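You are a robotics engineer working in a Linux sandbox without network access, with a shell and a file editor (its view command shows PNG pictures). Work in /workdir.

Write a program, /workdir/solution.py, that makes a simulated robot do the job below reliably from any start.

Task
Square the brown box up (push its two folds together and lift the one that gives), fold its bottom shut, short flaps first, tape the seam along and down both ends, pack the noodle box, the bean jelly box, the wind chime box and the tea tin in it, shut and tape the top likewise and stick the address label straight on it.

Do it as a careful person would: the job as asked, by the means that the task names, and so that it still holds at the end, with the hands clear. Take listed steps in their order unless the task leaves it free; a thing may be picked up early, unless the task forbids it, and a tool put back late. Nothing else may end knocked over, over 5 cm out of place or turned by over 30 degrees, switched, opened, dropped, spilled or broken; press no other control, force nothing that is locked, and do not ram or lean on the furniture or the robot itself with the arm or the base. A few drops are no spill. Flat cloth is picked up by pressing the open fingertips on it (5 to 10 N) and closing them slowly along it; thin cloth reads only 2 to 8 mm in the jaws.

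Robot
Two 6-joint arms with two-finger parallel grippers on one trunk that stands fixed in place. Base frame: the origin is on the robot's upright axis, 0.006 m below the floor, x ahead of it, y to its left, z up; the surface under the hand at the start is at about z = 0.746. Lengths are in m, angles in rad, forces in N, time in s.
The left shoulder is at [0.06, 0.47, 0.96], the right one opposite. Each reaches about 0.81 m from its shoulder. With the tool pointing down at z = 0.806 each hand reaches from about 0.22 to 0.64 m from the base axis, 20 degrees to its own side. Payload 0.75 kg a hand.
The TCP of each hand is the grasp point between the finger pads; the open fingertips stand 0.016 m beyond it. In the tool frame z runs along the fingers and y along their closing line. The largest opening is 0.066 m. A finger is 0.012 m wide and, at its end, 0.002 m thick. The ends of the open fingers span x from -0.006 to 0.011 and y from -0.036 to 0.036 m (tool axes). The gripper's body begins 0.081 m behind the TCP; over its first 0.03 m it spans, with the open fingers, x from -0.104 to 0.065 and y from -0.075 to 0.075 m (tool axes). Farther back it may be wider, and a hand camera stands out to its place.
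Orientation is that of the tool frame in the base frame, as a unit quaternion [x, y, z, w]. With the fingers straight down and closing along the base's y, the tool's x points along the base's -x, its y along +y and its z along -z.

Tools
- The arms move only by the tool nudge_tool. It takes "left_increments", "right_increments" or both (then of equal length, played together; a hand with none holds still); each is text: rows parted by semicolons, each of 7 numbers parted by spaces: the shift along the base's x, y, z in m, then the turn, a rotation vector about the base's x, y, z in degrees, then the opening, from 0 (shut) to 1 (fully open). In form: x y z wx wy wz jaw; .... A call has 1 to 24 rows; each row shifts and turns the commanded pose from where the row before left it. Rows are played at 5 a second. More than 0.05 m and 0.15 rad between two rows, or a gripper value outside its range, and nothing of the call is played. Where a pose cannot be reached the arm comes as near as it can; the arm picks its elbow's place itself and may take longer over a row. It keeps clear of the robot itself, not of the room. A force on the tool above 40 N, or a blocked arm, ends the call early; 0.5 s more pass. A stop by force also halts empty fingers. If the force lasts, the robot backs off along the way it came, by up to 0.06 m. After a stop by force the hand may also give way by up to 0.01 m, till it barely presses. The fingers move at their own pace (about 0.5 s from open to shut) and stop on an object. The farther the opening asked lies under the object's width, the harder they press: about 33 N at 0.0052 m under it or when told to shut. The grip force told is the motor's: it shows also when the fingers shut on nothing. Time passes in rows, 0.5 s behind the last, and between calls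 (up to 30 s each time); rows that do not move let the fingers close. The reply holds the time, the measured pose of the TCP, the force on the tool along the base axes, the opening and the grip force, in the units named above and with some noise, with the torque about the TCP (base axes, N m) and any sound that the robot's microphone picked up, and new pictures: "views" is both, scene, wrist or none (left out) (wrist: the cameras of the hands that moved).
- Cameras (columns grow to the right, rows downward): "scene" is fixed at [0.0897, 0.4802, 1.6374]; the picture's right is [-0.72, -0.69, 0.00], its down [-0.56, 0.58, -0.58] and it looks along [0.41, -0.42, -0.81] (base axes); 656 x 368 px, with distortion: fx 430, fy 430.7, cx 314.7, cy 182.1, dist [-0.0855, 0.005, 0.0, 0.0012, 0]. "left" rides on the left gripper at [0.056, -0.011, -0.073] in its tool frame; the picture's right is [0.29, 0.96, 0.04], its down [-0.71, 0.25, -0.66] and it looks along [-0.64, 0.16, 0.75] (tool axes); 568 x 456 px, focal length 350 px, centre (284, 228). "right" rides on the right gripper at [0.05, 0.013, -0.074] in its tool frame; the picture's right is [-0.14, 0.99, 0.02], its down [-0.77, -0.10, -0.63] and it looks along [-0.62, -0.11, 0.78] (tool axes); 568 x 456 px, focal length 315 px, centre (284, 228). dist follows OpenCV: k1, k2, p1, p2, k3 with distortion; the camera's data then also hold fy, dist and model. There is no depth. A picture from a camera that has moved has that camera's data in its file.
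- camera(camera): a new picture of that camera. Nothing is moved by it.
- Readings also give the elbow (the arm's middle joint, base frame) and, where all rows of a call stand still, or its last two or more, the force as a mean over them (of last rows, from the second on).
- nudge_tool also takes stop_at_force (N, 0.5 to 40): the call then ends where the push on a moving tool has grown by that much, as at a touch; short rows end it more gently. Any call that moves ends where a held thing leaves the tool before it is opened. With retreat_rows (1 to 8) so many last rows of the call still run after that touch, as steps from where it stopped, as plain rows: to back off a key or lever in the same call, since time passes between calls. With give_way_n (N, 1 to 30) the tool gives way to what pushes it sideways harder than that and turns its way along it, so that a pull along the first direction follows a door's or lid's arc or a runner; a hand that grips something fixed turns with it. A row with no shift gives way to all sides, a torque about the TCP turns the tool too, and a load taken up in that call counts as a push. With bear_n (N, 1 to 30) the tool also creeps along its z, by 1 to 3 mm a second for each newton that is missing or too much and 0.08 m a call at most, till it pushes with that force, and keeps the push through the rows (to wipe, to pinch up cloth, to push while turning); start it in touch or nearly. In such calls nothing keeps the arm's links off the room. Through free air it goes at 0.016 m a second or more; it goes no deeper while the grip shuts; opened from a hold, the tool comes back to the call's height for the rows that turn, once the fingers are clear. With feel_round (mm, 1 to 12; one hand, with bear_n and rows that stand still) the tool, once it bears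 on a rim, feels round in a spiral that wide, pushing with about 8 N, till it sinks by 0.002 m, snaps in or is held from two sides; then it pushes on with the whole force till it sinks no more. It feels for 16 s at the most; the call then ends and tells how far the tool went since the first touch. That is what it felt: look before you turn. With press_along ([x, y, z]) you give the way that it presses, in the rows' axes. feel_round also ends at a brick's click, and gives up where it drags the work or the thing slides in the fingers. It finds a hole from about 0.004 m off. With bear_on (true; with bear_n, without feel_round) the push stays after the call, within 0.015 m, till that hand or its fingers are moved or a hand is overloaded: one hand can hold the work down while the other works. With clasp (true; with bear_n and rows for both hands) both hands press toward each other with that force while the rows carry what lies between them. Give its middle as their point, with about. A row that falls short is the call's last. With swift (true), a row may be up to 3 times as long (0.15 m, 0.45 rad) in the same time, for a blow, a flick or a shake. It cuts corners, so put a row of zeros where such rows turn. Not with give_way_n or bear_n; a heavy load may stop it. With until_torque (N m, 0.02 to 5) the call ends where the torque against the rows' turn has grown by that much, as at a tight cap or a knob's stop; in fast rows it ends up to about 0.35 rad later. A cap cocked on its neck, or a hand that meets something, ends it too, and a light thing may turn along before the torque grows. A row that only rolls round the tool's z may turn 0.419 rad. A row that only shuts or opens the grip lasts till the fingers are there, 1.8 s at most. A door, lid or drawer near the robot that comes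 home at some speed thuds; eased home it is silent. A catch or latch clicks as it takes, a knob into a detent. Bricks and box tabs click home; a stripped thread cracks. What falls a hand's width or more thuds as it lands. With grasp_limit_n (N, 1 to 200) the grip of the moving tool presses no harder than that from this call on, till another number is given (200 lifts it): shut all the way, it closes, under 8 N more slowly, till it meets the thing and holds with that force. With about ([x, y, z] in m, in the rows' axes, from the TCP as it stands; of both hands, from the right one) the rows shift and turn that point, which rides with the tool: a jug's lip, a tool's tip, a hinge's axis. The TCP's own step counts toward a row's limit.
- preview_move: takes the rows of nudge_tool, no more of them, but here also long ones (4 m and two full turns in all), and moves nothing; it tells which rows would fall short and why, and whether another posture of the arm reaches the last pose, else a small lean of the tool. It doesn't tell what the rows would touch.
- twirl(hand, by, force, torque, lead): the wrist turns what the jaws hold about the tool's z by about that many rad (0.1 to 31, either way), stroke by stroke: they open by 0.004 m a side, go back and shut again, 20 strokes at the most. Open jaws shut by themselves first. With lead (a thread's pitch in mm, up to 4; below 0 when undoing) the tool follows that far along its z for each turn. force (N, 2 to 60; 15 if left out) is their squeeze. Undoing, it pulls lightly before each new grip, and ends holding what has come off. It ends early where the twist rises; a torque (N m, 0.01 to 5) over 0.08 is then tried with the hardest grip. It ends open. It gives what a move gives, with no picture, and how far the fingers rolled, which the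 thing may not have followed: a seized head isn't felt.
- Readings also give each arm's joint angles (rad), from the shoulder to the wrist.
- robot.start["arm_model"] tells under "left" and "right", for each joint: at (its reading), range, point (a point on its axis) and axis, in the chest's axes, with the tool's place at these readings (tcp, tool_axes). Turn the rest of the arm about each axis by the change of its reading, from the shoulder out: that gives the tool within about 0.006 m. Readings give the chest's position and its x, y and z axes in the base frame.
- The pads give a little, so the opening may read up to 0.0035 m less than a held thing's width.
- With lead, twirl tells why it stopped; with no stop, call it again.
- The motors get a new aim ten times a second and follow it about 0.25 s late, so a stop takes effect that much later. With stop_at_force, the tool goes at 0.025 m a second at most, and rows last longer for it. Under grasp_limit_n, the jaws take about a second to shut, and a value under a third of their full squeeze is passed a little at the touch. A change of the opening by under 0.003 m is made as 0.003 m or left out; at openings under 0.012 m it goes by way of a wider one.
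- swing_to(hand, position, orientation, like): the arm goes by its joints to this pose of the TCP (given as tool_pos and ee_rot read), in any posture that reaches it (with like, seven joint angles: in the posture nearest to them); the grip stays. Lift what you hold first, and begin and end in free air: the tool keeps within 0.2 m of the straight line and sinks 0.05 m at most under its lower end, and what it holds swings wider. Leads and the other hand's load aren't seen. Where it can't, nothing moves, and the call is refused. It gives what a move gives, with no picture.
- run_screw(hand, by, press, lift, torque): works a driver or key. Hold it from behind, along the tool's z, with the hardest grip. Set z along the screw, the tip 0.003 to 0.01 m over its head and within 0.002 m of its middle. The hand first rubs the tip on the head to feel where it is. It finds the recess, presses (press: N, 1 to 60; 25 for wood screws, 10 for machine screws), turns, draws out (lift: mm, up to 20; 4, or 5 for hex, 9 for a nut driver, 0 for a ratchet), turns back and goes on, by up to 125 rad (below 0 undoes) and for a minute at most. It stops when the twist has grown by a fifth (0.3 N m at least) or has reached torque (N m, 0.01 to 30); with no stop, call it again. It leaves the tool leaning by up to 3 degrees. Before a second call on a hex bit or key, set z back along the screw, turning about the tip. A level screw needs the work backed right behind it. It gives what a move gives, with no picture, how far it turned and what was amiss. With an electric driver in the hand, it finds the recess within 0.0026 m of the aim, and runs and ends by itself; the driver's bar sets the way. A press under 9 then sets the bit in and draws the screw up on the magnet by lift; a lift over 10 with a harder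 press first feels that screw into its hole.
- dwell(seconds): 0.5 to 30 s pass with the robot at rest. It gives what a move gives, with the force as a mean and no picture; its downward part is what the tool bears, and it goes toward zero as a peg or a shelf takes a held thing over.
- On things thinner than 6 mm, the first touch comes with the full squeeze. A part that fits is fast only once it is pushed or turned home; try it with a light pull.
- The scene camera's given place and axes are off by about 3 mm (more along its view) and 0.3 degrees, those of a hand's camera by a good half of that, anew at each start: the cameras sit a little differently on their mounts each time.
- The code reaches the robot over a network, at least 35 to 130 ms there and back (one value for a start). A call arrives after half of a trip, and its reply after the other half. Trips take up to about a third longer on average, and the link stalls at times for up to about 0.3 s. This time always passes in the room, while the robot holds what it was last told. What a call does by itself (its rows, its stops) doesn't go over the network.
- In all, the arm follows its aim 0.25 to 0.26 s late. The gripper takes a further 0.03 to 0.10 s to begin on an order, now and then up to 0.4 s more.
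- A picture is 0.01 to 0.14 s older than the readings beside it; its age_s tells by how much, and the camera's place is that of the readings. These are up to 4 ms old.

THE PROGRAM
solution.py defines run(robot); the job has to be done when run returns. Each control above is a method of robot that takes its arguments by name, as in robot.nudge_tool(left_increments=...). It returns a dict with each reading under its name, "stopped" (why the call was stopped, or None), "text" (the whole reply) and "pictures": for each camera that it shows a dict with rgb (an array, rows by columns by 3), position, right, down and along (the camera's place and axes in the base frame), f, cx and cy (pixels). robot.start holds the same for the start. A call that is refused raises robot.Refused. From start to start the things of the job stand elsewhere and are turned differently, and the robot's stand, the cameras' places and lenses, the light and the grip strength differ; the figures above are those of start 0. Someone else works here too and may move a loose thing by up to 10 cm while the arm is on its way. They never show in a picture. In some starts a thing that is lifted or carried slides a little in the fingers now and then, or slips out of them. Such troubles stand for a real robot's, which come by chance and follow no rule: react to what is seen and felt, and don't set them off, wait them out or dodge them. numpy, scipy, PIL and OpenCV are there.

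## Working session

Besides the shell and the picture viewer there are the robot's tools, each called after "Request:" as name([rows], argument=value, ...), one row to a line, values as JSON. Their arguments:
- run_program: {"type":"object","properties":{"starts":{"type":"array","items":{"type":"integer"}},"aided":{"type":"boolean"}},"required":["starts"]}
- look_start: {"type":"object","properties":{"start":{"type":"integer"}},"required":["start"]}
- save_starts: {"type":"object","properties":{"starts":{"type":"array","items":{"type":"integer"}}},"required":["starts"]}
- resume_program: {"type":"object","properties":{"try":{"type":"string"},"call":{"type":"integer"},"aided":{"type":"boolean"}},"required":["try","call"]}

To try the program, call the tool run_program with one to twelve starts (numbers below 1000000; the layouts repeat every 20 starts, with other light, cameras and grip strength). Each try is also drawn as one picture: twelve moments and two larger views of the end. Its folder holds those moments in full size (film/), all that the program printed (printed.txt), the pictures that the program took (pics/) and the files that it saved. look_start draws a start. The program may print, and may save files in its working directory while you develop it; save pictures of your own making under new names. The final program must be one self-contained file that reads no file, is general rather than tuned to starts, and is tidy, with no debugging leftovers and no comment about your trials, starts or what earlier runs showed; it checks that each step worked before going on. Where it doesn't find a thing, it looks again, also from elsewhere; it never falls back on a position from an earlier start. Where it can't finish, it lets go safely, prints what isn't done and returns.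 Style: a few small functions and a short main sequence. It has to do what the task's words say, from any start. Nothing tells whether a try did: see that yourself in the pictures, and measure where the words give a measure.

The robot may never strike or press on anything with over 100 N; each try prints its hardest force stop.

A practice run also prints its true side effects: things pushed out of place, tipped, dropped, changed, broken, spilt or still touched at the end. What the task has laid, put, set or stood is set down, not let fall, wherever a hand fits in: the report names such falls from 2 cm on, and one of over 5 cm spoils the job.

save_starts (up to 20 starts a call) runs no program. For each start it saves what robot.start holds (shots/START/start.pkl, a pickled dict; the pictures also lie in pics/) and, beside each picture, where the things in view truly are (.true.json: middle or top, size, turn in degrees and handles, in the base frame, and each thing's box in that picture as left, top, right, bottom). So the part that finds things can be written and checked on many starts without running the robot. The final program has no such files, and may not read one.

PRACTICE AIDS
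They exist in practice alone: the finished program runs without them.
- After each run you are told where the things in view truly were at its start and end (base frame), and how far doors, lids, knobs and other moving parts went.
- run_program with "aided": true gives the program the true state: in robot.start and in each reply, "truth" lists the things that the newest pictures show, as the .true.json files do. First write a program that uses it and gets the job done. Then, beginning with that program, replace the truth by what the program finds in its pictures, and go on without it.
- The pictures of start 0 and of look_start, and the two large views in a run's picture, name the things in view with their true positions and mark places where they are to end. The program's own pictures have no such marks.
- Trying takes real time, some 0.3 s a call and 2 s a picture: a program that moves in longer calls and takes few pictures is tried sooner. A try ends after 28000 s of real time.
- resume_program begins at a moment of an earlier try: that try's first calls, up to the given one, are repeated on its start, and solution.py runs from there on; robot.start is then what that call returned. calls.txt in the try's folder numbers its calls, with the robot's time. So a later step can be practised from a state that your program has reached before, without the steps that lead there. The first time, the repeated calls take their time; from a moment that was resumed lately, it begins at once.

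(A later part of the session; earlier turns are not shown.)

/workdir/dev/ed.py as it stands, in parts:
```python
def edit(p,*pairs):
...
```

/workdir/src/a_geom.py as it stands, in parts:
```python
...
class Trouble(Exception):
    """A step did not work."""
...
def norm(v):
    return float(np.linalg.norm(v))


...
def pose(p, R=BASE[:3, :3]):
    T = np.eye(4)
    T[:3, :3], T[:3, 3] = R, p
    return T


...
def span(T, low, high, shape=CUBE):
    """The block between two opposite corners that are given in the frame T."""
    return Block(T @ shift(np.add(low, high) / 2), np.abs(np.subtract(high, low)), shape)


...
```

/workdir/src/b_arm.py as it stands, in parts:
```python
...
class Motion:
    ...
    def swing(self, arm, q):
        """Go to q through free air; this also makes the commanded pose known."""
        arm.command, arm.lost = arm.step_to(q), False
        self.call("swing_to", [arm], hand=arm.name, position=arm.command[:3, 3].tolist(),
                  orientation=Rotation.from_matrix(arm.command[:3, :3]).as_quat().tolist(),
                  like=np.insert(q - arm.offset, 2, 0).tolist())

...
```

```bash
cd /workdir; cat src/h_tape.py src/i_label.py; cat dev/main_runner.py dev/tr.py dev/dry.py dev/dry_more.py dev/ed.py dry.sh logs.sh
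```

```text
# ---------------------------------------------------------------- taping

DOWN_ENDS = 0.056  # how far the roller goes down each end


def way_to_lift(bench, gun):
    """The way down to the gun's handle and up again. Held flat, the gun would sag in the fingers, so its nose trails on the table."""
    def way_of(opening, spin, pitch):
        way = []
        for tilt in (0, 12, 24, 36, 48):
            move = nose @ turn(np.cross(Z, outward), tilt) @ inv(nose)
            lowest = min(block.corners[:, 2].min() for block in gun.moved(move).blocks())
            T = raised(move @ grasp(hold_on(gun, spin), pitch), gun.T[2, 3] - lowest)
            way.append(shift(-outward * max(norm(apply(T, -HAND * Z) - arm.shoulder) - 0.45, 0) * ramp(tilt, 0, 30)) @ T)
        return [raised(way[0], ABOVE)] + way + [raised(way[-1], 0.05)]

    arm, nose = bench.right, pose((gun.T @ ROLLER.T)[:3, 3])
    outward = unit((hold_on(gun, 0)[:3, 3] - arm.shoulder) * (1, 1, 0))
    return arm.choose(way_of, bench.loose(GUN), opening=[0.04], spin=GUN.spins, pitch=[0])


def held_out(q, bend):
    """A posture in which the hand points level and the gun cannot sag, with the wrist rolled as in q."""
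    return vec(0.3, -0.1, 1.6, -1.4, bend, q[5])


def take_gun(bench):
    arm, plan = bench.right, way_to_lift(bench, bench.find(GUN))
    take(bench, arm, GUN, plan)
    bench.go(arm, *plan.way[2:], speed=0.06)
    for bend in (1.6, -0.6):
        bench.travel(arm, held_out(arm.goal, bend), [])
    check_hold(bench, arm)
    return bench.things[GUN]


def put_gun(bench, gun):
    arm, plan = bench.right, way_to_lift(bench, gun)
    q = arm.follow(plan.way, plan.q)[-1]
    bench.reach(arm, plan._replace(q=held_out(q, -0.6), cost=0))
    for posture in (held_out(q, 1.6), q):
        bench.travel(arm, posture, [])
    bench.go(arm, *(raised(T, 0.008) for T in plan.way[:0:-1]), plan.way[1], speed=0.06)
    release(bench, arm, plan.way[1], plan.opening)
    bench.go(arm, plan.way[0])


def hold_beside_seam(bench):
    """Move the left hand from astride the seam to the edge of the box, where the gun can pass it."""
    def way_of(opening, bearing, lean):
        T = tip_at(box.T @ level(-0.01, 0.066, TOP + 0.002, bearing), (0, 0, 0), (-sin(lean), 0, -cos(lean)), -Y)
        return [raised(T, 0.025), T]

    arm, box = bench.left, bench.box
    lane = span(box.T, (-0.4, -0.2, 0), (0.2, 0.045, 0.4))
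    plan = arm.choose(way_of, [lane], opening=[0], bearing=(135, 125, 145, 115), lean=(42, 50, 58))
    bench.go(arm, raised(arm.at, 0.025), speed=0.06)
    arm.opening = plan.opening
    bench.go(arm, *plan.way)
    hold_down(bench, plan.way[1])


def rolling(arm, roller, force):
    """The pose of the hand that presses the gun's roller on at that pose. The handle then pries the jaws a little apart."""
    T = roller @ inv(arm.held.T @ ROLLER.T)
    grip = (T @ TIP)[:3, 3]
    torque = (np.cross(roller[:3, 3] - grip, force) + np.cross((T @ arm.cargo[0].T)[:3, 3] - grip, 0.8 * arm.weight * Z)) @ T[:3, 2]
    twists = np.arange(26)
    twist = np.interp(abs(torque), arm.squeeze * (0.025 + 0.022 * sin(twists)) / cos(twists) ** 2, twists) * np.sign(torque)
    return T @ TIP @ turn(Z, twist) @ inv(TIP)


def run_tape(bench):
    """Roll the tape up the far end, along the seam and down the near end, and part it there."""
    def on_box(x, z, side, lean, force, gap=0.0):
        outward = vec(cos(side), 0, sin(side))
        roller = box.T @ pointing(vec(x, 0, z) + (ROLLER.size[0] / 2 + gap) * outward, -Y, X) @ turn(Z, lean)
        push = -force * box.T[:3, :3] @ outward
        T = rolling(arm, roller, push * (side < 135))
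        return T, push, (inv(T) @ roller)[:3, 3]

    def roll(stages, speed=0.03):
        """Go through the stages, and lead on where the tape's drag keeps the roller from the last one."""
        (T, _, point), (before, _, start) = on_box(*stages[-1]), on_box(*stages[-2])
        ahead, lead = unit(apply(T, point) - apply(before, start)), 0.0
        for _ in range(3):
            bench.go(arm, *(shift(lead * ahead) @ arm.pressing(*on_box(*stage)) for stage in stages), speed=speed)
            lag = (apply(T, point) - apply(arm.at, point)) @ ahead
            if lag < 0.005:
                return
            lead, stages = lead + lag, stages[-1:]
        raise Trouble("the tape gun is stuck")

    def up(lean):
        return [[(END, TOP + 0.05, 0, lean, 0, 0.03), (END, low, 0, lean, 0, 0.02), (END, low, 0, lean, 0, 0.008)],
                [(END, z, 0, lean, 4.5) for z in np.linspace(low, TOP - 0.003, 3)],
                [(END, TOP, 0, lean, 0), (END, TOP + 0.017, 0, lean, 0)], [(x, TOP, 90, lean, 0, 0.005) for x in (END, END - 0.006)],
                [(END - 0.006, TOP, 90, lean, 6), (0.075, TOP, 90, -5, 8)]]

    arm, box, low = bench.right, bench.box, TOP - DOWN_ENDS
    along = [[(0.03, TOP, 90, 8, 8), (-0.03, TOP, 90, 20, 8), (0.005 - END, TOP, 90, 50, 6)],
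             [(0.002 - END, TOP, 90, 55, 1), (-END, TOP, 135, 58, 0, 0.003), (-END, TOP - 0.006, 180, 60, 0, 0.003)],
             [(-END, z, 180, 62, 6) for z in np.linspace(TOP - 0.008, low, 3)],
             [(-END, low, 180, 60, 0), (-END, low, 180, 60, 0, 0.02), (-END, TOP + 0.07, 180, 30, 0, 0.05)]]
    bench.grip([arm], 0, 24)
    plan = arm.choose(lambda opening, lean: [arm.pressing(*on_box(*stage)) for stage in sum(up(lean) + along, [])], bench.room(),
                      opening=[0], lean=(-35, -25, -15, -5))
    bench.reach(arm, plan)
    for k, stages in enumerate(up(plan.choice["lean"])):
        if k in (0, 3):
            check_hold(bench, arm)
        roll(stages)
    hold_beside_seam(bench)
    bench.grip([arm], 0)
    for stages in along:
        roll(stages)


def is_taped(bench):
    """Whether tape is seen all along the seam and well down the near end."""
    def share(points):
        grid = apply(box.T, [points + y * Y for y in (-0.048, 0.005, 0.048)])
        left, on, right = np.stack([sample(np.where(view.hidden(), np.nan, view.tint[1]), view.project(grid)) for view in views], 1)
        print(np.fmax.reduce(on / np.fmin(left, right)).round(1))
        return np.mean(np.fmax.reduce(on / np.fmin(left, right)) > 1.45)

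    box = bench.find_box()
    views = [bench.look(bench.left, apply(box.T, (-0.05, 0, 0.03)), side, 42, 0.36) for side in (-20, 0)]
    return min(share(np.linspace((-END, 0, TOP - 0.012), (-END, 0, TOP - 0.044), 9)),
               share(np.linspace((-0.105, 0, TOP), (0.105, 0, TOP), 22))) > 0.85


def tape_seam(bench):
    gun = take_gun(bench)
    run_tape(bench)
    bench.go(bench.left, raised(bench.left.at, 0.04))
    bench.left.busy = False
    if not is_taped(bench):
        raise Trouble("the tape does not lie all along the seam")
    put_gun(bench, gun)


# ---------------------------------------------------------------- the label

def on_label(sheet, y, z, pitch, spin):
    """The left hand at the near end of a label, with one finger over it and one under it."""
    return tip_at(sheet, (0, y, z), (0, cos(pitch), -sin(pitch)), spin * Z)


def take_label(bench):
    def way_of(opening, pitch, spin):
        sheet = bench.things[LABEL].T @ SHEET.T
        return [on_label(sheet, y, z, pitch, spin) for y, z in ((-0.08, 0.075), (-0.075, 0.01), (-0.043, -0.002), (-0.06, 0.02), (-0.1, 0.11))]

    arm = bench.left
    bench.find(LABEL)
    plan = arm.choose(way_of, bench.room() + bench.carton() + bench.loose(LABEL), opening=[0.033], pitch=(25, 32, 40), spin=(1, -1))
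    bench.reach(arm, plan)
    bench.go(arm, plan.way[1])
    bench.settle(arm)
    bench.go(arm, plan.way[2], speed=0.04)
    bench.grip([arm], 0)
    bench.go(arm, *plan.way[3:], speed=0.05)
    return plan.choice["spin"]


def stick_label(bench):
    """Lay the label's far end on the box and hold it there, draw the fingers off its near end and smooth it down."""
    def smoothing(y, z, force=0):
        return right.pressing(tip_at(sheet, (0, y, z), (-sin(35), 0, -cos(35)), -Y), -force * Z)

    left, right = bench.arms
    sheet = bench.box.T @ level(0, -0.041, TOP, -90)
    spin = take_label(bench)
    way = [on_label(sheet, y, z, 30, spin) for y, z in ((-0.05, 0.13), (-0.025, 0.07), (-0.027, 0.055), (-0.034, 0.04), (-0.039, 0.025))]
    bench.reach(left, left.choose(lambda opening: way, [], opening=[0]))
    bench.go(left, *way[1:], speed=0.04)
    bench.reach(right, right.choose(lambda opening: [smoothing(0.04, 0.05), smoothing(0.04, 0)], [], opening=[0]))
    bench.go(right, smoothing(0.04, 0), smoothing(0.04, 0, 6), speed=0.04)
    bench.grip([left], 0.013)
    bench.go(left, *(on_label(sheet, y, z, 30, spin) for y, z in ((-0.05, 0.027), (-0.075, 0.03), (-0.14, 0.09))), speed=0.04)
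    bench.go(right, smoothing(-0.047, 0, 6), smoothing(-0.047, 0.04), speed=0.05)
    bench.find_box()


import sys; sys.path.insert(0,'/workdir/dev')
from tr import *
Motion.heard=[]; Arm.busy=False; Arm.held=None
steps=dict(survey=Bench.survey,lay=lay_out_goods,square=square_up,stand=lambda b:roll_box(b,on_work_spot(b,ACROSS)),short=fold_short_flaps,turn=lambda b:take_by_flaps(b,{b.right:3},on_work_spot(b,ASLANT)),
 long=fold_long_flaps,see=tape_seam,flip=flip,spread=spread_flaps,noodles=lambda b:again(b,pack,NOODLES),jelly=lambda b:again(b,pack,JELLY),chime=lambda b:again(b,pack,CHIME),tin=lambda b:again(b,pack,TIN),
 top=shut_top,tape2=tape_seam,label=stick_label)
#TRACE.update(every=4)
run=runner(steps,'tin')
"""Wraps the program's functions so that they log against the truth."""
import sys,time; sys.path.insert(0,'/workdir/dev')
import lab; from lab import *
TRUE={'noodle box':('noodle box',90,180),'bean jelly box':('bean jelly box',90,180),'wind chime box':('wind chime box',0,90),'tea tin':('tea tin',0,1e-3),'tape gun':('red tape gun',0,360),'address label':('address label',0,360)}
def wrapm(owner,name):
    def deco(f):
        old=getattr(owner,name); setattr(owner,name,lambda *a,**k:f(old,*a,**k))
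    return deco
def off(b,t):
    n,dy,per=TRUE[t.kind.name]; tr=b.robot.truth.get(n)
    return f"{n.split()[-2]} {np.r_[(t.T[:2,3]-tr['centre'][:2])*1e3,wrap(yaw_of(t.T)-tr['yaw']-dy,per)].round().astype(int)}" if tr else n
def short(c): return ' '.join(f"{k[:4]}={v:.3g}" if np.isscalar(v) else '' for k,v in (c or {}).items())
LAST={}
lab.print=lambda *a,**k: print(*a,**k) if k else log('  >',*[np.round(x,4) if isinstance(x,(float,np.ndarray)) else x for x in a])
@wrapm(lab,'fit')
def _(old,views,blocks_of,guess,doubt,colour,hidden,*a,**k):
    r=old(views,blocks_of,guess,doubt,colour,hidden,*a,**k); LAST.setdefault('fits',[]).append((r,views,blocks_of(r.values),hidden)); return r
def keep(b,tag):
    F=LAST.pop('fits',[])
    if F: r,views,blocks,hidden=max(F,key=lambda f:f[0].share); dump((r,[strip(v) for v in views],blocks,b),'fit_%03d_%s.pkl'%(b.robot.n,tag))
    return [int(f[0].share*100) for f in F]
def strip(v):
    w=View.__new__(View); w.__dict__={k:x for k,x in v.__dict__.items() if k not in('rgb','tint','lightness')}; return w
@wrapm(Bench,'locate')
def _(old,b,kind,views,near=None):
    LAST.pop('fits',0); t,s=old(b,kind,views,near); log('  locate',off(b,t),'%.2f'%s,'near' if near else '')
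    if near or s<.6: keep(b,kind.name.split()[-2])
    return t,s
@wrapm(Bench,'calibrate')
def _(old,b,views):
    r=old(b,views); from data import true_flatbox
    if b.robot.truth: log('  cal',((r.values[:4]-true_flatbox(b.robot.truth))*(1e3,1e3,1e3,1)).round(1),'%.2f'%r.share)
    dump(([strip(v) for v in views],b,b.robot.truth),'scan.pkl'); keep(b,'cal'); return r
@wrapm(Bench,'find_box')
def _(old,b,*a,**k):
    LAST.pop('fits',0); before=b.box
    try: return old(b,*a,**k)
    finally:
        s=f"  box {keep(b,'box')} moved {((b.box.T-before.T)[:2,3]*1e3).round()} {wrap(yaw_of(b.box.T)-yaw_of(before.T)):.0f} c={b.box.corner:.0f} {b.box.upper.round().astype(int)}"
        if b.robot.truth:
            T,c=true_box(b.robot,('scene','left','right')); s+=f" err {((b.box.T-T)[:3,3]*1e3).round()} {wrap(yaw_of(b.box.T)-yaw_of(T),180):.1f} "+flaps_txt(b.robot.truth)
        log(s)
def flaps_txt(T):
    g=lambda n:'%.0f'%T[n]['now'] if n in T else '?'
    return 'c='+g('brown box left wall')+''.join(f" {e[0]}["+' '.join(g(f'brown box {w} {e} flap') for w in('right','back','left','front'))+']' for e in('bottom','top'))
@wrapm(Motion,'call')
def _(old,m,control,arms=(),**k):
    try: return old(m,control,arms,**k)
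    except Trouble as e: log('  !',m.robot.n,str(e)[:150]); raise
def runner(steps,last=None):
    @guard
    def run(robot):
        if robot.start['clock']<.01:
            spy=Spy(robot); spy.truth={t['name']:t for t in robot.start.get('truth',[])}; b=Bench(spy); todo=list(steps)
        else: b,name=load(robot); todo=list(steps)[list(steps).index(name)+1:]
        for name in todo:
            steps[name](b); save(b,name)
            if name==last: break
    return run
@wrapm(Bench,'reach')
def _(old,b,arm,plan):
    if plan.cost>float(os.environ.get('MIN',.7)) or VERBOSE and plan.cost and plan.way and len(plan.way)>1: log(f'  plan {arm.name} {plan.cost:.2f}',short(plan.choice),why(b,arm,plan))
    return old(b,arm,plan)
VERBOSE=True
def why(b,arm,plan):
    if plan.q is None or not plan.way or plan.cost<.3: return ''
    Q=list(itertools.accumulate(plan.way[1:], lambda near, T: arm.ik(T, near), initial=plan.q)); k=int(np.argmax([arm.strain(q) for q in Q]))
    G=[clearance(arm.hand_points(T,plan.opening),b.room()+[k for k in b.loose() if min(k.gaps(np.array([apply(W,TIP[:3,3]) for W in plan.way])))>0]) for T in plan.way]
    C=[clearance(apply(T,(lambda p:p[p[:,2]<-.03])(hand_skin(round(plan.opening,3)))),b.carton()) for T in plan.way]
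    return f"(card {min(C)*1e3:.0f}@{np.argmin(C)} strain {arm.strain(Q[k]):.2f}@{k}/{len(Q)} d={norm(arm.links(Q[k])[1]-arm.shoulder):.3f} q={Q[k].round(1)}; gap {min(G)*1e3:.0f}@{np.argmin(G)})"
@wrapm(Bench,'refine')
def _(old,b,thing,views,*a):
    if a: LAST.pop('fits',0)
    t,s=old(b,thing,views,*a)
    if a: log('  close',off(b,t),'z%.0f'%((t.T[2,3]-b.robot.truth.get(TRUE[t.kind.name][0],{}).get('foot_top_z',[0])[0])*1e3),keep(b,'close'),'change',((t.T-thing.T)[:2,3]*1e3).round(1))
    return t,s
@wrapm(lab,'set_aside')
def _(old,b,kind,points):
    T=b.things[kind].T; log('  set aside',kind.name); old(b,kind,points); log('  by',(b.things[kind].T-T)[:2,3])
@wrapm(lab,'bring_to_hand')
def _(old,b,k,r):
    log('  bring',k.name[:9],b.things[k].T[:2,3].round(2)); old(b,k,r); log('  to',b.things[k].T[:2,3].round(2))
@wrapm(lab,'check_hold')
def _(old,b,arm):
    LAST.pop('fits',0)
    try: old(b,arm)
    finally:
        if 'fits' in LAST:
            r=LAST['fits'][-1][0]; t=b.robot.truth.get(TRUE[arm.held.kind.name][0]); H=arm.held.moved(arm.at); s=''
            if t: s='err %s'%((apply(H.T,(0,0,.029 if H.kind is GUN else H.size[2]/2))-t['centre'])*1e3).round()
            if t and H.kind is GUN: s+=' handle %s'%(apply(inv(H.T),t['handles'][0])*1e3-apply(inv(H.T),t['centre'])*1e3).round()
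            log('  hold',keep(b,'hold'),(r.values*([1e3]*3+[57.3]*3)).round(1),s)
TRACE={}   # every, cams, upto: split slow moves and log after each part
def tipof(a,T=BASE): return (apply(inv(T)@a.at,TIP[:3,3])*1e3).round().astype(int)
@wrapm(Motion,'move')
def _(old,m,ways,speed=.1):
    n=len(next(iter(ways.values())))
    if not TRACE or speed>=.1: return old(m,ways,speed)
    k=TRACE.get('every',1)
    for i in range(0,n,k):
        old(m,{a:w[i:i+k] for a,w in ways.items()},speed); r=m.call('dwell',seconds=.5)
        T,c=true_box(m.robot,TRACE.get('cams',('scene',)))
        if 'show' in TRACE: log(f'   {min(i+k,n)}/{n} #{m.robot.n}',TRACE['show'](m,T,c,r))
        else: log(f'   {min(i+k,n)}/{n} #{m.robot.n}',flaps_txt(m.robot.truth),T[:3,3].round(3),'%.0f'%yaw_of(T),T[2,:3].round(2),*[f"{a.name[0]}{err(a).round().astype(int)}{np.round(r[a.name+'_contact_force']).astype(int)}" for a in ways])
        TRACE['upto']=TRACE.get('upto',99)-1
        if TRACE['upto']<=0: raise Trouble('trace over')
def show_tape(m,T,c,r):
    R=m.right; t=m.robot.truth['red tape gun']; H=R.at@R.held.T; v=np.subtract(t['centre'],t['handles'][0])@H[:3,:3]
    tw=np.degrees(np.arctan2(v[1],v[0]))-10.2; G=pose(t['centre'],H[:3,:3])@turn(Z,tw); P=apply(inv(T)@G,ROLLER.T[:3,3]-(0,0,.029))
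    return f"rol {((P-(0,0,TOP))*1e3).round()} tw {tw:.0f} dr {np.degrees(v[2]/.095):.0f} w {R.width*1e3:.1f} tq {np.dot(r['right_torque'],R.at[:3,2]):.2f} box {((T-m.box.T)[:3,3]*1e3).round()} {yaw_of(T):.0f}"
"""Kinematics-only run with true places: python3 dev/dry.py first last [layouts]"""
import sys,os,time; sys.path.insert(0,'/workdir/dev'); sys.path.insert(0,'/workdir')
os.makedirs('/workdir/tmp/dry',exist_ok=True); os.chdir('/workdir/tmp/dry')
import lab; from data import *
import solution, tr; tr.TRACE.clear()
tr.log=lambda *a: OUT.append(' '.join(map(str,a)).strip()); tr.VERBOSE='-v' in sys.argv; args=[a for a in sys.argv[1:] if a!='-v']
class Fake:
    class Refused(Exception): pass
    def __init__(s,start): s.start=start; s.state=dict(start); s.t=0; s.n=0; s.truth={}
    def out(s,dt):
        s.t+=dt; s.n+=1
        for a in s.b.arms:
            s.state[a.name+'_joint angles']=np.insert(a.wanted,2,0); s.state[a.name+'_gripper_width']=a.opening; s.state[a.name+'_grasp_force']=22
            if a.opening==0:
                for t in s.b.things.values():
                    if norm(apply(t.T,t.kind.hold(t.size) if t.kind is not LABEL else (0,0,9))-apply(a.aim,TIP[:3,3]))<.035: s.state[a.name+'_gripper_width']=t.blocks()[-1].size[1]
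                if a.cargo: s.state[a.name+'_gripper_width']=a.width
        return dict(s.state,text='',stopped=None)
    def swing_to(s,**k): return s.out(2)
    def nudge_tool(s,**k): return s.out(.6+max(v.count(';')+1 for v in k.values() if isinstance(v,str))/5)
    def dwell(s,seconds): return s.out(seconds)
Bench.snap=lambda b,arm=None: None
Bench.locate=lambda b,kind,views,near=None:(b.things[kind],1)
Bench.refine=lambda b,t,*a:(t,1)
def fb(b,**k):
    for a in b.free_arms():
        b.look(a,b.box.T[:3,3],0,45,.38)
    return b.box
Bench.find_box=fb
if os.path.exists('/workdir/dev/dry_more.py'): exec(open('/workdir/dev/dry_more.py').read())
names=list(solution.steps); QUIET=[]
if ':' in args[0]: first,args[0]=args[0].split(':'); QUIET=names[:names.index(first)]
if 'square' in QUIET: solution.steps['square']=lambda b: setattr(b,'box',lying_carton(*(apply(b.box.T,(.1,0,0))[:2]*(0,1)+(work_spot(b)[0],0)),b.table[2,3],yaw_of(b.box.T),90))
for s,T in layouts():
    if args[1:] and str(s) not in args[1:]: continue
    OUT=[]; f=Fake(pickle.load(open(f'/workdir/shots/{s}/start.pkl','rb'))); b=f.b=Bench(f); p=true_flatbox(T); t0=time.time()
    b.box=lying_carton(*p,2); b.table=shift(np.clip(p[0]-.16,.235,.325),0,p[2])
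    T.setdefault('red tape gun',dict(centre=[p[0]+.04,-.44],yaw=10,size=[0,0,0]))
    for n,(k,dy) in TRUE.items(): b.things[k]=Thing(k,level(*T[n]['centre'][:2],p[2],T[n]['yaw']+dy),vec(*T[n]['size'])[[1,0,2] if dy else [0,1,2]] if len(k.size) else vec())
    b.homes=dict(b.things)
    for a in b.arms: b.swing(a,PARKED)
    try:
        for name in names[1:names.index(args[0])+1]:
            k=len(OUT); solution.steps[name](b)
            if len(OUT)>k: OUT.insert(k,f'[{name}]')
            OUT[:]=[o for o in OUT if not o.startswith('>')]
            if name in QUIET and name!='lay': del OUT[k:]
    except Exception as e: OUT.append(f'FAIL [{name}] {e} @'+'>'.join(x.name for x in traceback.extract_tb(e.__traceback__) if '/src/' in x.filename))
    print(s,'t=%.0f cpu=%.0f'%(f.t,time.time()-t0),' | '.join(OUT),flush=True)
_hd=lab.hold_down
def hd(b,T):
    try: _hd(b,T)
    except Trouble as e:
        if 'level' not in str(e): raise
lab.hold_down=hd
lab.check_hold=lambda b,arm:None

_play=Motion.play; NEAR={}
def play(m,paths,**k):
    if any(a.busy for a in m.arms) or len(paths)==2 or norm(m.left.aim[:3,3]-m.right.aim[:3,3])<.35:
        n=max(map(len,paths.values()))
        for i in range(0,n,2):
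            ql,qr=(paths[a][min(i,len(paths[a])-1)] if a in paths else a.goal for a in m.arms)
            g=clearance(m.left.hand_points(m.left.fk(ql),m.left.opening),m.right.blocks(qr))
            if g<NEAR.get('g',.018): NEAR.update(g=g,at='>'.join(x.name+':%d'%x.lineno for x in traceback.extract_stack() if '/src/' in x.filename and 'b_arm' not in x.filename)+' %d/%d'%(i,n))
    _play(m,paths,**k)
    if NEAR: OUT.append('HANDS %.0f %s'%(NEAR['g']*1e3,NEAR['at'])); NEAR.clear()
Motion.play=play
if os.environ.get('NP'): Arm.pressing=lambda a,T,*k:T
lab.is_taped=lambda b:b.find_box()
if os.environ.get('TAB'):
    _ch=Arm.choose
    def ch(a,way_of,blocks,touched=(),br=(),**R):
        p=_ch(a,way_of,blocks,touched,br,**R); key=os.environ['TAB']
        if key in R and p.cost>float(os.environ.get('MIN',1)):
            for v in R[key]:
                q=_ch(a,way_of,blocks,touched,br,**{**R,key:[v]})
                if q.q is None: print(v,'inf'); continue
                P=hand_skin(round(q.opening,3)); P=P[P[:,2]<-.03]
                print(v,'%.2f'%q.cost,tr.short(q.choice),'strain',np.round([min(map(a.strain,a.postures(T))) for T in q.way],1),'gap',[int(1e3*clearance(a.hand_points(T,q.opening),blocks)) for T in q.way],'touch',[int(1e3*clearance(apply(T,P),touched)) for T in q.way])
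        return p
    Arm.choose=ch
def edit(p,*pairs):
    import glob; p=p if '/' in p else glob.glob('/workdir/src/'+p+'*.py')[0]
    s=open(p).read()
    for a,b in zip(pairs[::2],pairs[1::2]):
        if isinstance(a,tuple): i=s.index(a[0]); j=s.index(a[1],i) if a[1] else len(s); s=s[:i]+b+s[j:]; continue
        assert s.count(a)==1,(s.count(a),a)
        s=s.replace(a,b)
    open(p,'w').write(s)
#!/bin/bash
# all layouts on two processors
cd /workdir; export OMP_NUM_THREADS=1 OPENBLAS_NUM_THREADS=1
python3 dev/dry.py "$@" 0 1 2 3 4 5 6 7 8 9 > tmp/d0.txt 2>&1 & python3 dev/dry.py "$@" 10 11 12 13 14 15 16 17 18 19 > tmp/d1.txt 2>&1; wait; cat tmp/d0.txt tmp/d1.txt | sed 's/ q=\[[^]]*\];//g; s/plan //g; s/open=0.0/o/g; s/ d=0.[0-9]*//g; s/t=[0-9]* cpu=//; s/ | /|/g; s/strain/s/g; s/gap 30@0//g; s/card 30@0//g; s/the \([a-z]*\) hand has no room or no reach//' | cut -c1-${W:-400}
#!/bin/bash
# logs of the newest run (all starts)
cd /workdir; N=${1:-$(ls runs | tail -1 | cut -c1-3)}; for d in runs/${N}_*; do echo "== $(basename $d)"; cat $d/log.txt; done
```

```bash
cd /workdir; cat dev/lab.py dev/data.py; ls runs | tail -5; ls runs/095_start19; cat runs/095_start19/log.txt; tail -5 runs/095_start19/calls.txt
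```

```text
"""Development helpers: loads src/*.py into this namespace, logs, truth."""
import glob, pickle, sys, traceback
for _f in sorted(glob.glob('/workdir/src/*.py')):
    exec(compile(open(_f).read(), _f, 'exec'))
np.set_printoptions(precision=3, suppress=True, linewidth=200)
_log = None; DRY = False
def log(*a):
    global _log
    if _log is None: _log = open('log.txt', 'a')
    print(*a, file=_log, flush=True)
STD = ('clock','left_','right_','chest','left joints','right joints')
class Spy:
    """Counts calls and logs anything unusual in replies."""
    def __init__(s, robot, n=0): s._r = robot; s.n = n; s.start = robot.start; s.Refused = robot.Refused; s.truth = {}
    def __getattr__(s, name):
        def call(**kw):
            s.n += 1
            r = getattr(s._r, name)(**kw)
            extra = [l for l in r['text'].split('\n') if not l.startswith(STD+('stops so far',)) and l != 'taken']
            if 'left_torque' in r: print(s.n,r['clock'],*[v for a in('left','right') for k in('_joint angles','_contact_force','_torque') for v in r[a+k]],file=open('readings.txt','a'))
            if extra: log('  #', s.n, name, extra)
            if r['pictures'] and 'truth' in r: s.fresh = {t['name']: t for t in r['truth']}; s.truth.update(s.fresh)
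            return r
        return call
def box_state(spy, cams=('scene',)):
    T = {}
    for c in cams: spy.camera(camera=c); T.update(spy.fresh)
    s = ' '.join(''.join(w[0] for w in n.split()[2:]) + '=%.0f' % t['now'] for n, t in sorted(T.items(), key=lambda k: k[0].split()[::-1]) if 'now' in t)
    b = T.get('brown box'); i = T.get('brown box inside')
    return f"[{spy.n}] {s} | " + (f"{b['centre']} {b['yaw']} {b['tilt']}" if b else '') + (f" in {i['top']} {i['yaw']}" if i else '')
def err(arm): return ((arm.at - arm.aim)[:3, 3] * 1000).round(1)
def ortho(v, T, xr, yr, res=0.0004, grid=0.02):
    """Picture resampled on the xy plane of pose T, x to the right and y up, with a grid."""
    xs = np.arange(*xr, res); ys = np.arange(*yr, res)[::-1]
    G = np.stack([*np.meshgrid(xs, ys), np.zeros((len(ys), len(xs)))], -1)
    im = np.nan_to_num(v.sample(v.project(apply(T, G)))).astype(np.uint8)[..., ::-1].copy()
    if grid:
        o = im.copy()
        for g in np.arange(np.ceil(xr[0]/grid), xr[1]/grid) * grid:
            c = int((g - xr[0]) / res); cv2.line(o, (c, 0), (c, len(ys)), (0, 255, 0) if abs(g) > 1e-6 else (0, 0, 255))
        for g in np.arange(np.ceil(yr[0]/grid), yr[1]/grid) * grid:
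            r = int((ys[0] - g) / res); cv2.line(o, (0, r), (len(xs), r), (0, 255, 0) if abs(g) > 1e-6 else (0, 0, 255))
        im = cv2.addWeighted(im, 0.7, o, 0.3, 0)
        for g in np.arange(np.ceil(xr[0]/grid), xr[1]/grid) * grid: cv2.putText(im, '%d' % round(g*1000), (int((g - xr[0]) / res) + 1, 10), 0, 0.35, (0, 0, 255))
        for g in np.arange(np.ceil(yr[0]/grid), yr[1]/grid) * grid: cv2.putText(im, '%d' % round(g*1000), (1, int((ys[0] - g) / res) - 1), 0, 0.35, (0, 0, 255))
    return im
import os
KINDS={k.name:k for k in (NOODLES,JELLY,CHIME,TIN,GUN,LABEL)}
class _P(pickle.Pickler):
    def persistent_id(s,o): return o.name if isinstance(o,Kind) else 'robot' if isinstance(o,Spy) else None
def unpickle(f,spy=None):
    u=pickle.Unpickler(open(f,'rb')); u.persistent_load=lambda n:KINDS.get(n,spy); return u.load()
def dump(o,f): _P(open(f,'wb')).dump(o)
def save(b, name):
    """Checkpoint: resume with resume_program(try, call=n)."""
    spy = b.robot; r = b.call('dwell',seconds=0.5)
    print(name, os.path.basename(os.getcwd()), spy.n, key(r), file=open('/workdir/ckpt/index.txt', 'a'))
    dump((b, spy.n, spy.truth, name), '/workdir/ckpt/%s.pkl' % key(r))
    log('CKPT', name, os.path.basename(os.getcwd()), spy.n, 't=%.0f'%r['clock'])
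def key(r): return '%.1f_%.4f_%.4f_%.4f' % (r['clock'], sum(r['left_tool_pos']), sum(r['right_tool_pos']), sum(r['left_joint angles'])+sum(r['right_joint angles']))
def load(robot):
    k = vec(*map(float, key(robot.start).split('_')))
    f = min(glob.glob('/workdir/ckpt/*.pkl'), key=lambda f: norm((vec(*map(float, os.path.basename(f)[:-4].split('_'))) - k) * (0.0001, 1, 1, .3)))
    spy=Spy(robot); b, spy.n, spy.truth, name = unpickle(f,spy)
    if norm(k-vec(*map(float, os.path.basename(f)[:-4].split('_'))))>.01: log('loaded', f, key(robot.start))
    for a in b.arms: a.read(robot.start)
    return b, name
def guard(f):
    def run(robot):
        try: f(robot)
        except Exception as e: log('FAIL',repr(e)[:200],'>'.join(f'{x.name}:{x.lineno}' for x in traceback.extract_tb(e.__traceback__) if '/src/' in x.filename or not isinstance(e,Trouble)))
    return run
def thing(spy,name):
    t=spy.truth.get(name,{}); return {k:t[k] for k in ('centre','yaw','tilt','handles','size') if k in t}
ROLLER0=vec(.1415,-.0505,.029)
def true_gun_in_hand(spy,R):
    """tool pose in the gun frame"""
    spy.camera(camera='right'); t=spy.truth['red tape gun']; c,h=apply(inv(R.at),[t['centre'],t['handles'][0]])
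    x=unit((c-h)*(1,0,1)); T=pose((c[0],0.017,c[2]),np.column_stack([x,Y,np.cross(x,Y)]))@shift(0,0,-.029)
    return inv(T)
def true_flat(spy,name,cam='scene'):
    spy.camera(camera=cam); t=spy.truth[name]; return level(*t['centre'][:2],t['foot_top_z'][0],t['yaw'])
def true_box(spy,cams=('scene',)):
    """frame: x left->right wall, y front->back, z toward the bottom flaps; returns T, a"""
    T={}
    for c in dict.fromkeys(cams+('left','right')):
        if c in cams or sum('brown box' in n for n in T)<5: spy.camera(camera=c); T.update(spy.fresh)
    if sum('brown box' in n for n in T)<3: return BASE,np.nan
    walls={k:T['brown box %s wall'%k] for k in ('left','right','back') if 'brown box %s wall'%k in T}
    a=np.mean([180-w['now'] if k=='back' else w['now'] for k,w in walls.items()]) if walls else 90
    s=vec(cos(a),sin(a),0); n=vec(sin(a),-cos(a),0)
    mid={'front':-.08*s-.002*Y,'back':.08*s+.002*Y,'left':-.115*X-.002*n,'right':.115*X+.002*n}
    P=[(mid['front'],T['brown box']['centre'])] if 'brown box' in T else []
    P+=[(mid[k],w['centre']) for k,w in walls.items()]
    for k in mid:
        for e,sg in (('bottom',1),('top',-1)):
            f=T.get(f'brown box {k} {e} flap')
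            if f: P.append((mid[k]+sg*Z*(.0505 if k in('front','back') else .0465),f['pivot']))
    A,Bm=np.array(P).transpose(1,0,2); Rm=Rotation.align_vectors(Bm-Bm.mean(0),A-A.mean(0))[0].as_matrix()
    return pose(Bm.mean(0)-Rm@A.mean(0),Rm),a
def ptxt(T): return f"{T[:3,3].round(3)} yaw {yaw_of(T):.1f} up {T[2,:3].round(2)}"
import sys; sys.path.insert(0,'/workdir/dev')
from lab import *
def surveys():
    for f in sorted(glob.glob('/workdir/runs/*/survey.pkl')):
        D=pickle.load(open(f,'rb')); arms={n:Arm(n,D['start']) for n in('left','right')}; V=[]
        for e in D['views']:
            for n,a in arms.items(): a.reading,a.width=e['states'][n]
            v=View(e['pic'],list(arms.values()),arms.get(e['cam'])); v.tag=e['tag']; v.cam=e['cam']; v.truth={t['name']:t for t in e['truth']}; V.append(v)
        yield f.split('/')[-2].split('start')[1],arms,V,D['truth']
def balance(V,z=.74):
    for cam in('scene','left','right'):
        W=[v for v in V if v.cam==cam]; w=np.median(np.vstack([v.table_grey(z) for v in W]),0)
        for v in W: v.white=w
def draw(v,bodies,hidden=None,colour=None,merged=True,zoom=None):
    im=np.ascontiguousarray(v.rgb.clip(0,255).astype(np.uint8)[...,::-1]); h=v.hidden() if hidden is None else hidden
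    im[h]=im[h]*.5+(60,0,60)
    if colour: im=np.uint8(im*.6+colour(v)[...,None]*(0,100,100))
    w,n=outline_points(v,bodies,h,merged); P=v.project(w@np.vstack(bodies))
    if zoom:
        K=v.project(np.vstack(bodies)).clip(-50,700); c=(K.max(0)+K.min(0))/2; s=zoom/(np.ptp(K,axis=0).max()*1.3+10); M=np.array([[s,0,zoom/2-s*c[0]],[0,s,zoom/2-s*c[1]]]); im=cv2.warpAffine(im,M,(zoom,zoom),flags=cv2.INTER_CUBIC); P=P*s+M[:,2]
    for p in P: cv2.circle(im,np.int32(p*8),8,(0,255,0),-1,cv2.LINE_AA,3)
    return im
def sheet(ims,cols,sc=1):
    ims=[cv2.resize(i,None,fx=sc,fy=sc,interpolation=cv2.INTER_AREA) for i in ims]; H=max(i.shape[0] for i in ims);W=max(i.shape[1] for i in ims)
    ims=[np.pad(i,((0,H-i.shape[0]),(0,W-i.shape[1]),(0,0))) for i in ims]
    while len(ims)%cols: ims.append(np.zeros_like(ims[0]))
    cv2.imwrite('/workdir/tmp/a.png',np.vstack([np.hstack(ims[i:i+cols]) for i in range(0,len(ims),cols)]))
def true_flatbox(T):
    P=[(-.08,0,'brown box'),(.0799,0,'brown box back wall'),(-.1151,0,'brown box left wall'),(.115,0,'brown box right wall')]
    for u,w,h in((-.08,'front',.0911),(.0799,'back',.0911),(-.1151,'left',.0872),(.115,'right',.0872)): P+=[(u,h,f'brown box {w} top flap'),(u,-h,f'brown box {w} bottom flap')]
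    P=[p for p in P if p[2] in T]; A=np.array([complex(*p[:2]) for p in P]); B=np.array([complex(*T[p[2]]['centre'][:2]) for p in P])
    r=np.sum((B-B.mean())*np.conj(A-A.mean())); r/=abs(r); c=B.mean()-r*A.mean()
    z=np.mean([T[n]['centre'][2]-d for n,d in(('brown box',.002),('brown box back wall',.0116),('brown box left wall',.0088),('brown box right wall',.0048)) if n in T])
    return vec(c.real,c.imag,z,np.degrees(np.angle(r)))
import json
TRUE={'noodle box':(NOODLES,90),'bean jelly box':(JELLY,90),'wind chime box':(CHIME,0),'tea tin':(TIN,0),'red tape gun':(GUN,0),'address label':(LABEL,0)}
def layouts():
    for s in range(20):
        T={}
        for f in glob.glob(f'/workdir/shots/{s}/pics/*.true.json'):
            J=json.load(open(f)); T.update({t['name']:t for t in (J if isinstance(J,list) else J['things'])})
        for f in glob.glob('/workdir/runs/*/survey.pkl'):
            if int(f.split('/')[-2].split('start')[1])%20==s: T={**pickle.load(open(f,'rb'))['truth'],**T}
        yield s,T
091_start19
092_start19
093_start19
094_start19
095_start19
calls.txt
film
film.png
fit_571_box.pkl
fit_581_noodle.pkl
fit_587_close.pkl
fit_601_close.pkl
log.txt
pics
printed.txt
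readings.txt
solution.py
  plan left 0.05 open=0.046 lean=-25 roll=-10 
  plan right 0.03 open=0.046 lean=-25 roll=-10 
  box [81] moved [-6. -5.] 1 c=88 [-27 -52 -29 -50] err [ 5. -6.  3.] -0.3 c=92 b[90 90 90 90] t[-29 -50 -28 -52]
CKPT spread 095_start19 575 t=787
  locate noodle [10 -5  0] 0.94 near
  plan left 0.53 open=0.0583 spin=0 pitc=20 alon=0 roll=0  (card 9@4 strain 0.61@3/5 d=0.546 q=[1.  0.9 1.1 0.1 0.8 0.3]; gap 12@1)
  close noodle [10 -5  0] z0 [94] change [-0.1  0.7]
  close noodle [ 0 -6  1] z7 [43] change [-3.7 -1.2]
CKPT noodles 095_start19 602 t=832
  # 603 nudge_tool ['the left upper arm leant on something, up to 32 N', 'hardest press of base, trunk or arm so far: 32 N', 'stopped in row 18 (left hand): the arm was blocked (upper arm on something outside); the commanded pose is now the measured one']
  ! 603 a move was cut short: stopped in row 18 (left hand): the arm was blocked (upper arm on something outside); the commanded pose is now the measured one
  # 604 swing_to ['the left upper arm leant on something, up to 30 N', 'hardest press of base, trunk or arm so far: 32 N']
  # 605 nudge_tool ['the left upper arm leant on something, up to 63 N', 'hardest press of base, trunk or arm so far: 63 N', 'stopped in row 3 (left hand): the force on the tool passed its limit at 40 N (the readings are from after the stop); the commanded pose is now the measured one']
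  ! 605 a move was cut short: stopped in row 3 (left hand): the force on the tool passed its limit at 40 N (the readings are from after the stop); the command
  # 606 swing_to ['the left upper arm leant on something, up to 37 N', 'hardest press of base, trunk or arm so far: 63 N', 'stopped (left hand): the force on the tool passed its limit at 40 N (the readings are from after the stop); the commanded pose is now the measured one']
  ! 606 a move was cut short: stopped (left hand): the force on the tool passed its limit at 40 N (the readings are from after the stop); the commanded pose i
FAIL Trouble('a move was cut short: stopped (left hand): the force on the tool passed its limit at 40 N (the readings are from after the stop); the commanded pose is now the measured one') again:87>pack:303>find:148>look:69>reach:47>travel:333>swing:289>call:280
602 832.1 s dwell
603 836.3 s nudge_tool
604 837.2 s swing_to
605 838.7 s nudge_tool
606 840.0 s swing_to
```

```bash
cd /workdir; cat > tmp/e.py <<'EOF'
import sys; sys.path.insert(0,'dev'); from ed import edit
edit('b','''        """How awkward a posture is: stretched out, near a straight wrist or near a stop. 1 is the most to use."""
''','''        """How awkward a posture is: stretched, near a straight wrist, near a stop or with the elbow out. 1 is the most to use."""
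''',
'''        return max((stretch - 0.5) / 0.075, (0.45 - abs(q[4] - self.offset[4])) / 0.25, (0.3 - to_stop) / 0.27, 0)
''','''        elbow_out = -np.sin(q[1]) * np.sin(q[0]) * (self.sign < 0)
        return max((stretch - 0.5) / 0.075, (0.45 - abs(q[4] - self.offset[4])) / 0.25, (0.3 - to_stop) / 0.27, elbow_out / 0.2,
                   -q[1] / 0.7, 0)
''',
'''            except Trouble:
                if last_try:
                    raise
''','''            except Blocked:
                reached = np.argmin([norm((k - arm.q) * LEVER) for k in path])
                self.swing(arm, path[max(reached - 2, 0)])
                raise
            except OutOfReach:
                if last_try:
                    raise
''',
'''            raise Trouble(f"a move was cut short: {reply['stopped'] or 'out of reach'}")
''','''            kind = OutOfReach if "out of reach" in reply["text"] else Blocked
            raise kind(f"a move was cut short: {reply['stopped'] or 'out of reach'}")
''')
edit('a','''    """A step did not work."""
''','''    """A step did not work."""


class OutOfReach(Trouble):
    """An arm fell short of a pose."""


class Blocked(Trouble):
    """An arm was stopped on its way."""


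class Missed(Trouble):
    """A thing was not where the hand went for it, or did not stay in the fingers."""
''')
edit('f','''class Missed(Trouble):
    """A thing was not where the hand went for it, or did not stay in the fingers."""


''','')
edit('e','''        """The robot's platform, the scene camera and the back of the table."""''','''        """The robot's platform, the scene camera, the back of the table and the wall on its left."""''',
'''                span(self.table, (DEPTH + 0.02, -1, 0), (1, 1, 0.3))]''','''                span(self.table, (DEPTH + 0.02, -1, 0), (1, 1, 0.3)), span(self.table, (-1, 0.61, 0), (1, 1, 1))]''')
EOF
python3 tmp/e.py; grep -h "out of reach" runs/*/log.txt | cut -c1-260 | sort | uniq | tail -8; grep -h "  # " runs/*/log.txt | sed 's/[0-9.]\+//g' | sort | uniq -c | sort -rn | cut -c1-220 | head -30
```

```text
  # 227 nudge_tool ["left hand out of reach, approached as far as the arm can: row 1 (row 1: the arm can't take that pose from this posture; short by 0.0 m and 0.052 rad)"]
     23   #  nudge_tool ['heard: rip']
     11   #  nudge_tool ['stops so far: , the hardest at  N']
      9   #  nudge_tool ['heard: rip, rip']
      6   #  nudge_tool ['stopped in row  (right hand): the force on the tool passed its limit at  N (the readings are from after the stop); the commanded pose is now the measured one']
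      6   #  nudge_tool ['heard: snap']
      4   #  nudge_tool ['stops so far: , the hardest at  N', 'stopped in row  (right hand): the force on the tool passed its limit at  N (the readings are from after the stop); the commanded pose is now the measured one
      2   #  swing_to ['stopped (right hand): the force on the tool passed its limit at  N (the readings are from after the stop); the commanded pose is now the measured one']
      2   #  nudge_tool ['heard: snap, rip']
      2   #  nudge_tool ['heard: rip, rip, rip']
      1   #  swing_to ['the left upper arm leant on something, up to  N', 'hardest press of base, trunk or arm so far:  N']
      1   #  swing_to ['the left upper arm leant on something, up to  N', 'hardest press of base, trunk or arm so far:  N', 'stopped (left hand): the force on the tool passed its limit at  N (the readings are from after 
      1   #  nudge_tool stopped in row  (right hand): the force on the tool passed its limit at  N (the readings are from after the stop); the commanded pose is now the measured one ['stops so far: , the hardest at  N', 
      1   #  nudge_tool ['the left upper arm leant on something, up to  N', 'hardest press of base, trunk or arm so far:  N', 'stopped in row  (left hand): the force on the tool passed its limit at  N (the readings are f
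      1   #  nudge_tool ['the left upper arm leant on something, up to  N', 'hardest press of base, trunk or arm so far:  N', 'stopped in row  (left hand): the arm was blocked (upper arm on something outside); the comman
      1   #  nudge_tool ['stops so far: , the hardest at  N', 'stopped in row  (left hand): the force on the tool passed its limit at  N (the readings are from after the stop); the commanded pose is now the measured one'
      1   #  nudge_tool ['stops so far: ', 'stopped in row  (right hand): the arm was blocked; the commanded pose is now the measured one']
      1   #  nudge_tool ['stopped in row  (left hand): the force on the tool passed its limit at  N (the readings are from after the stop); the commanded pose is now the measured one']
      1   #  nudge_tool ["left hand out of reach, approached as far as the arm can: row  (row : the arm can't take that pose from this posture; short by  m and  rad)"]
      1   #  dwell ['stops so far: , the hardest at  N']
      1   #  dwell ['heard: thud']
```

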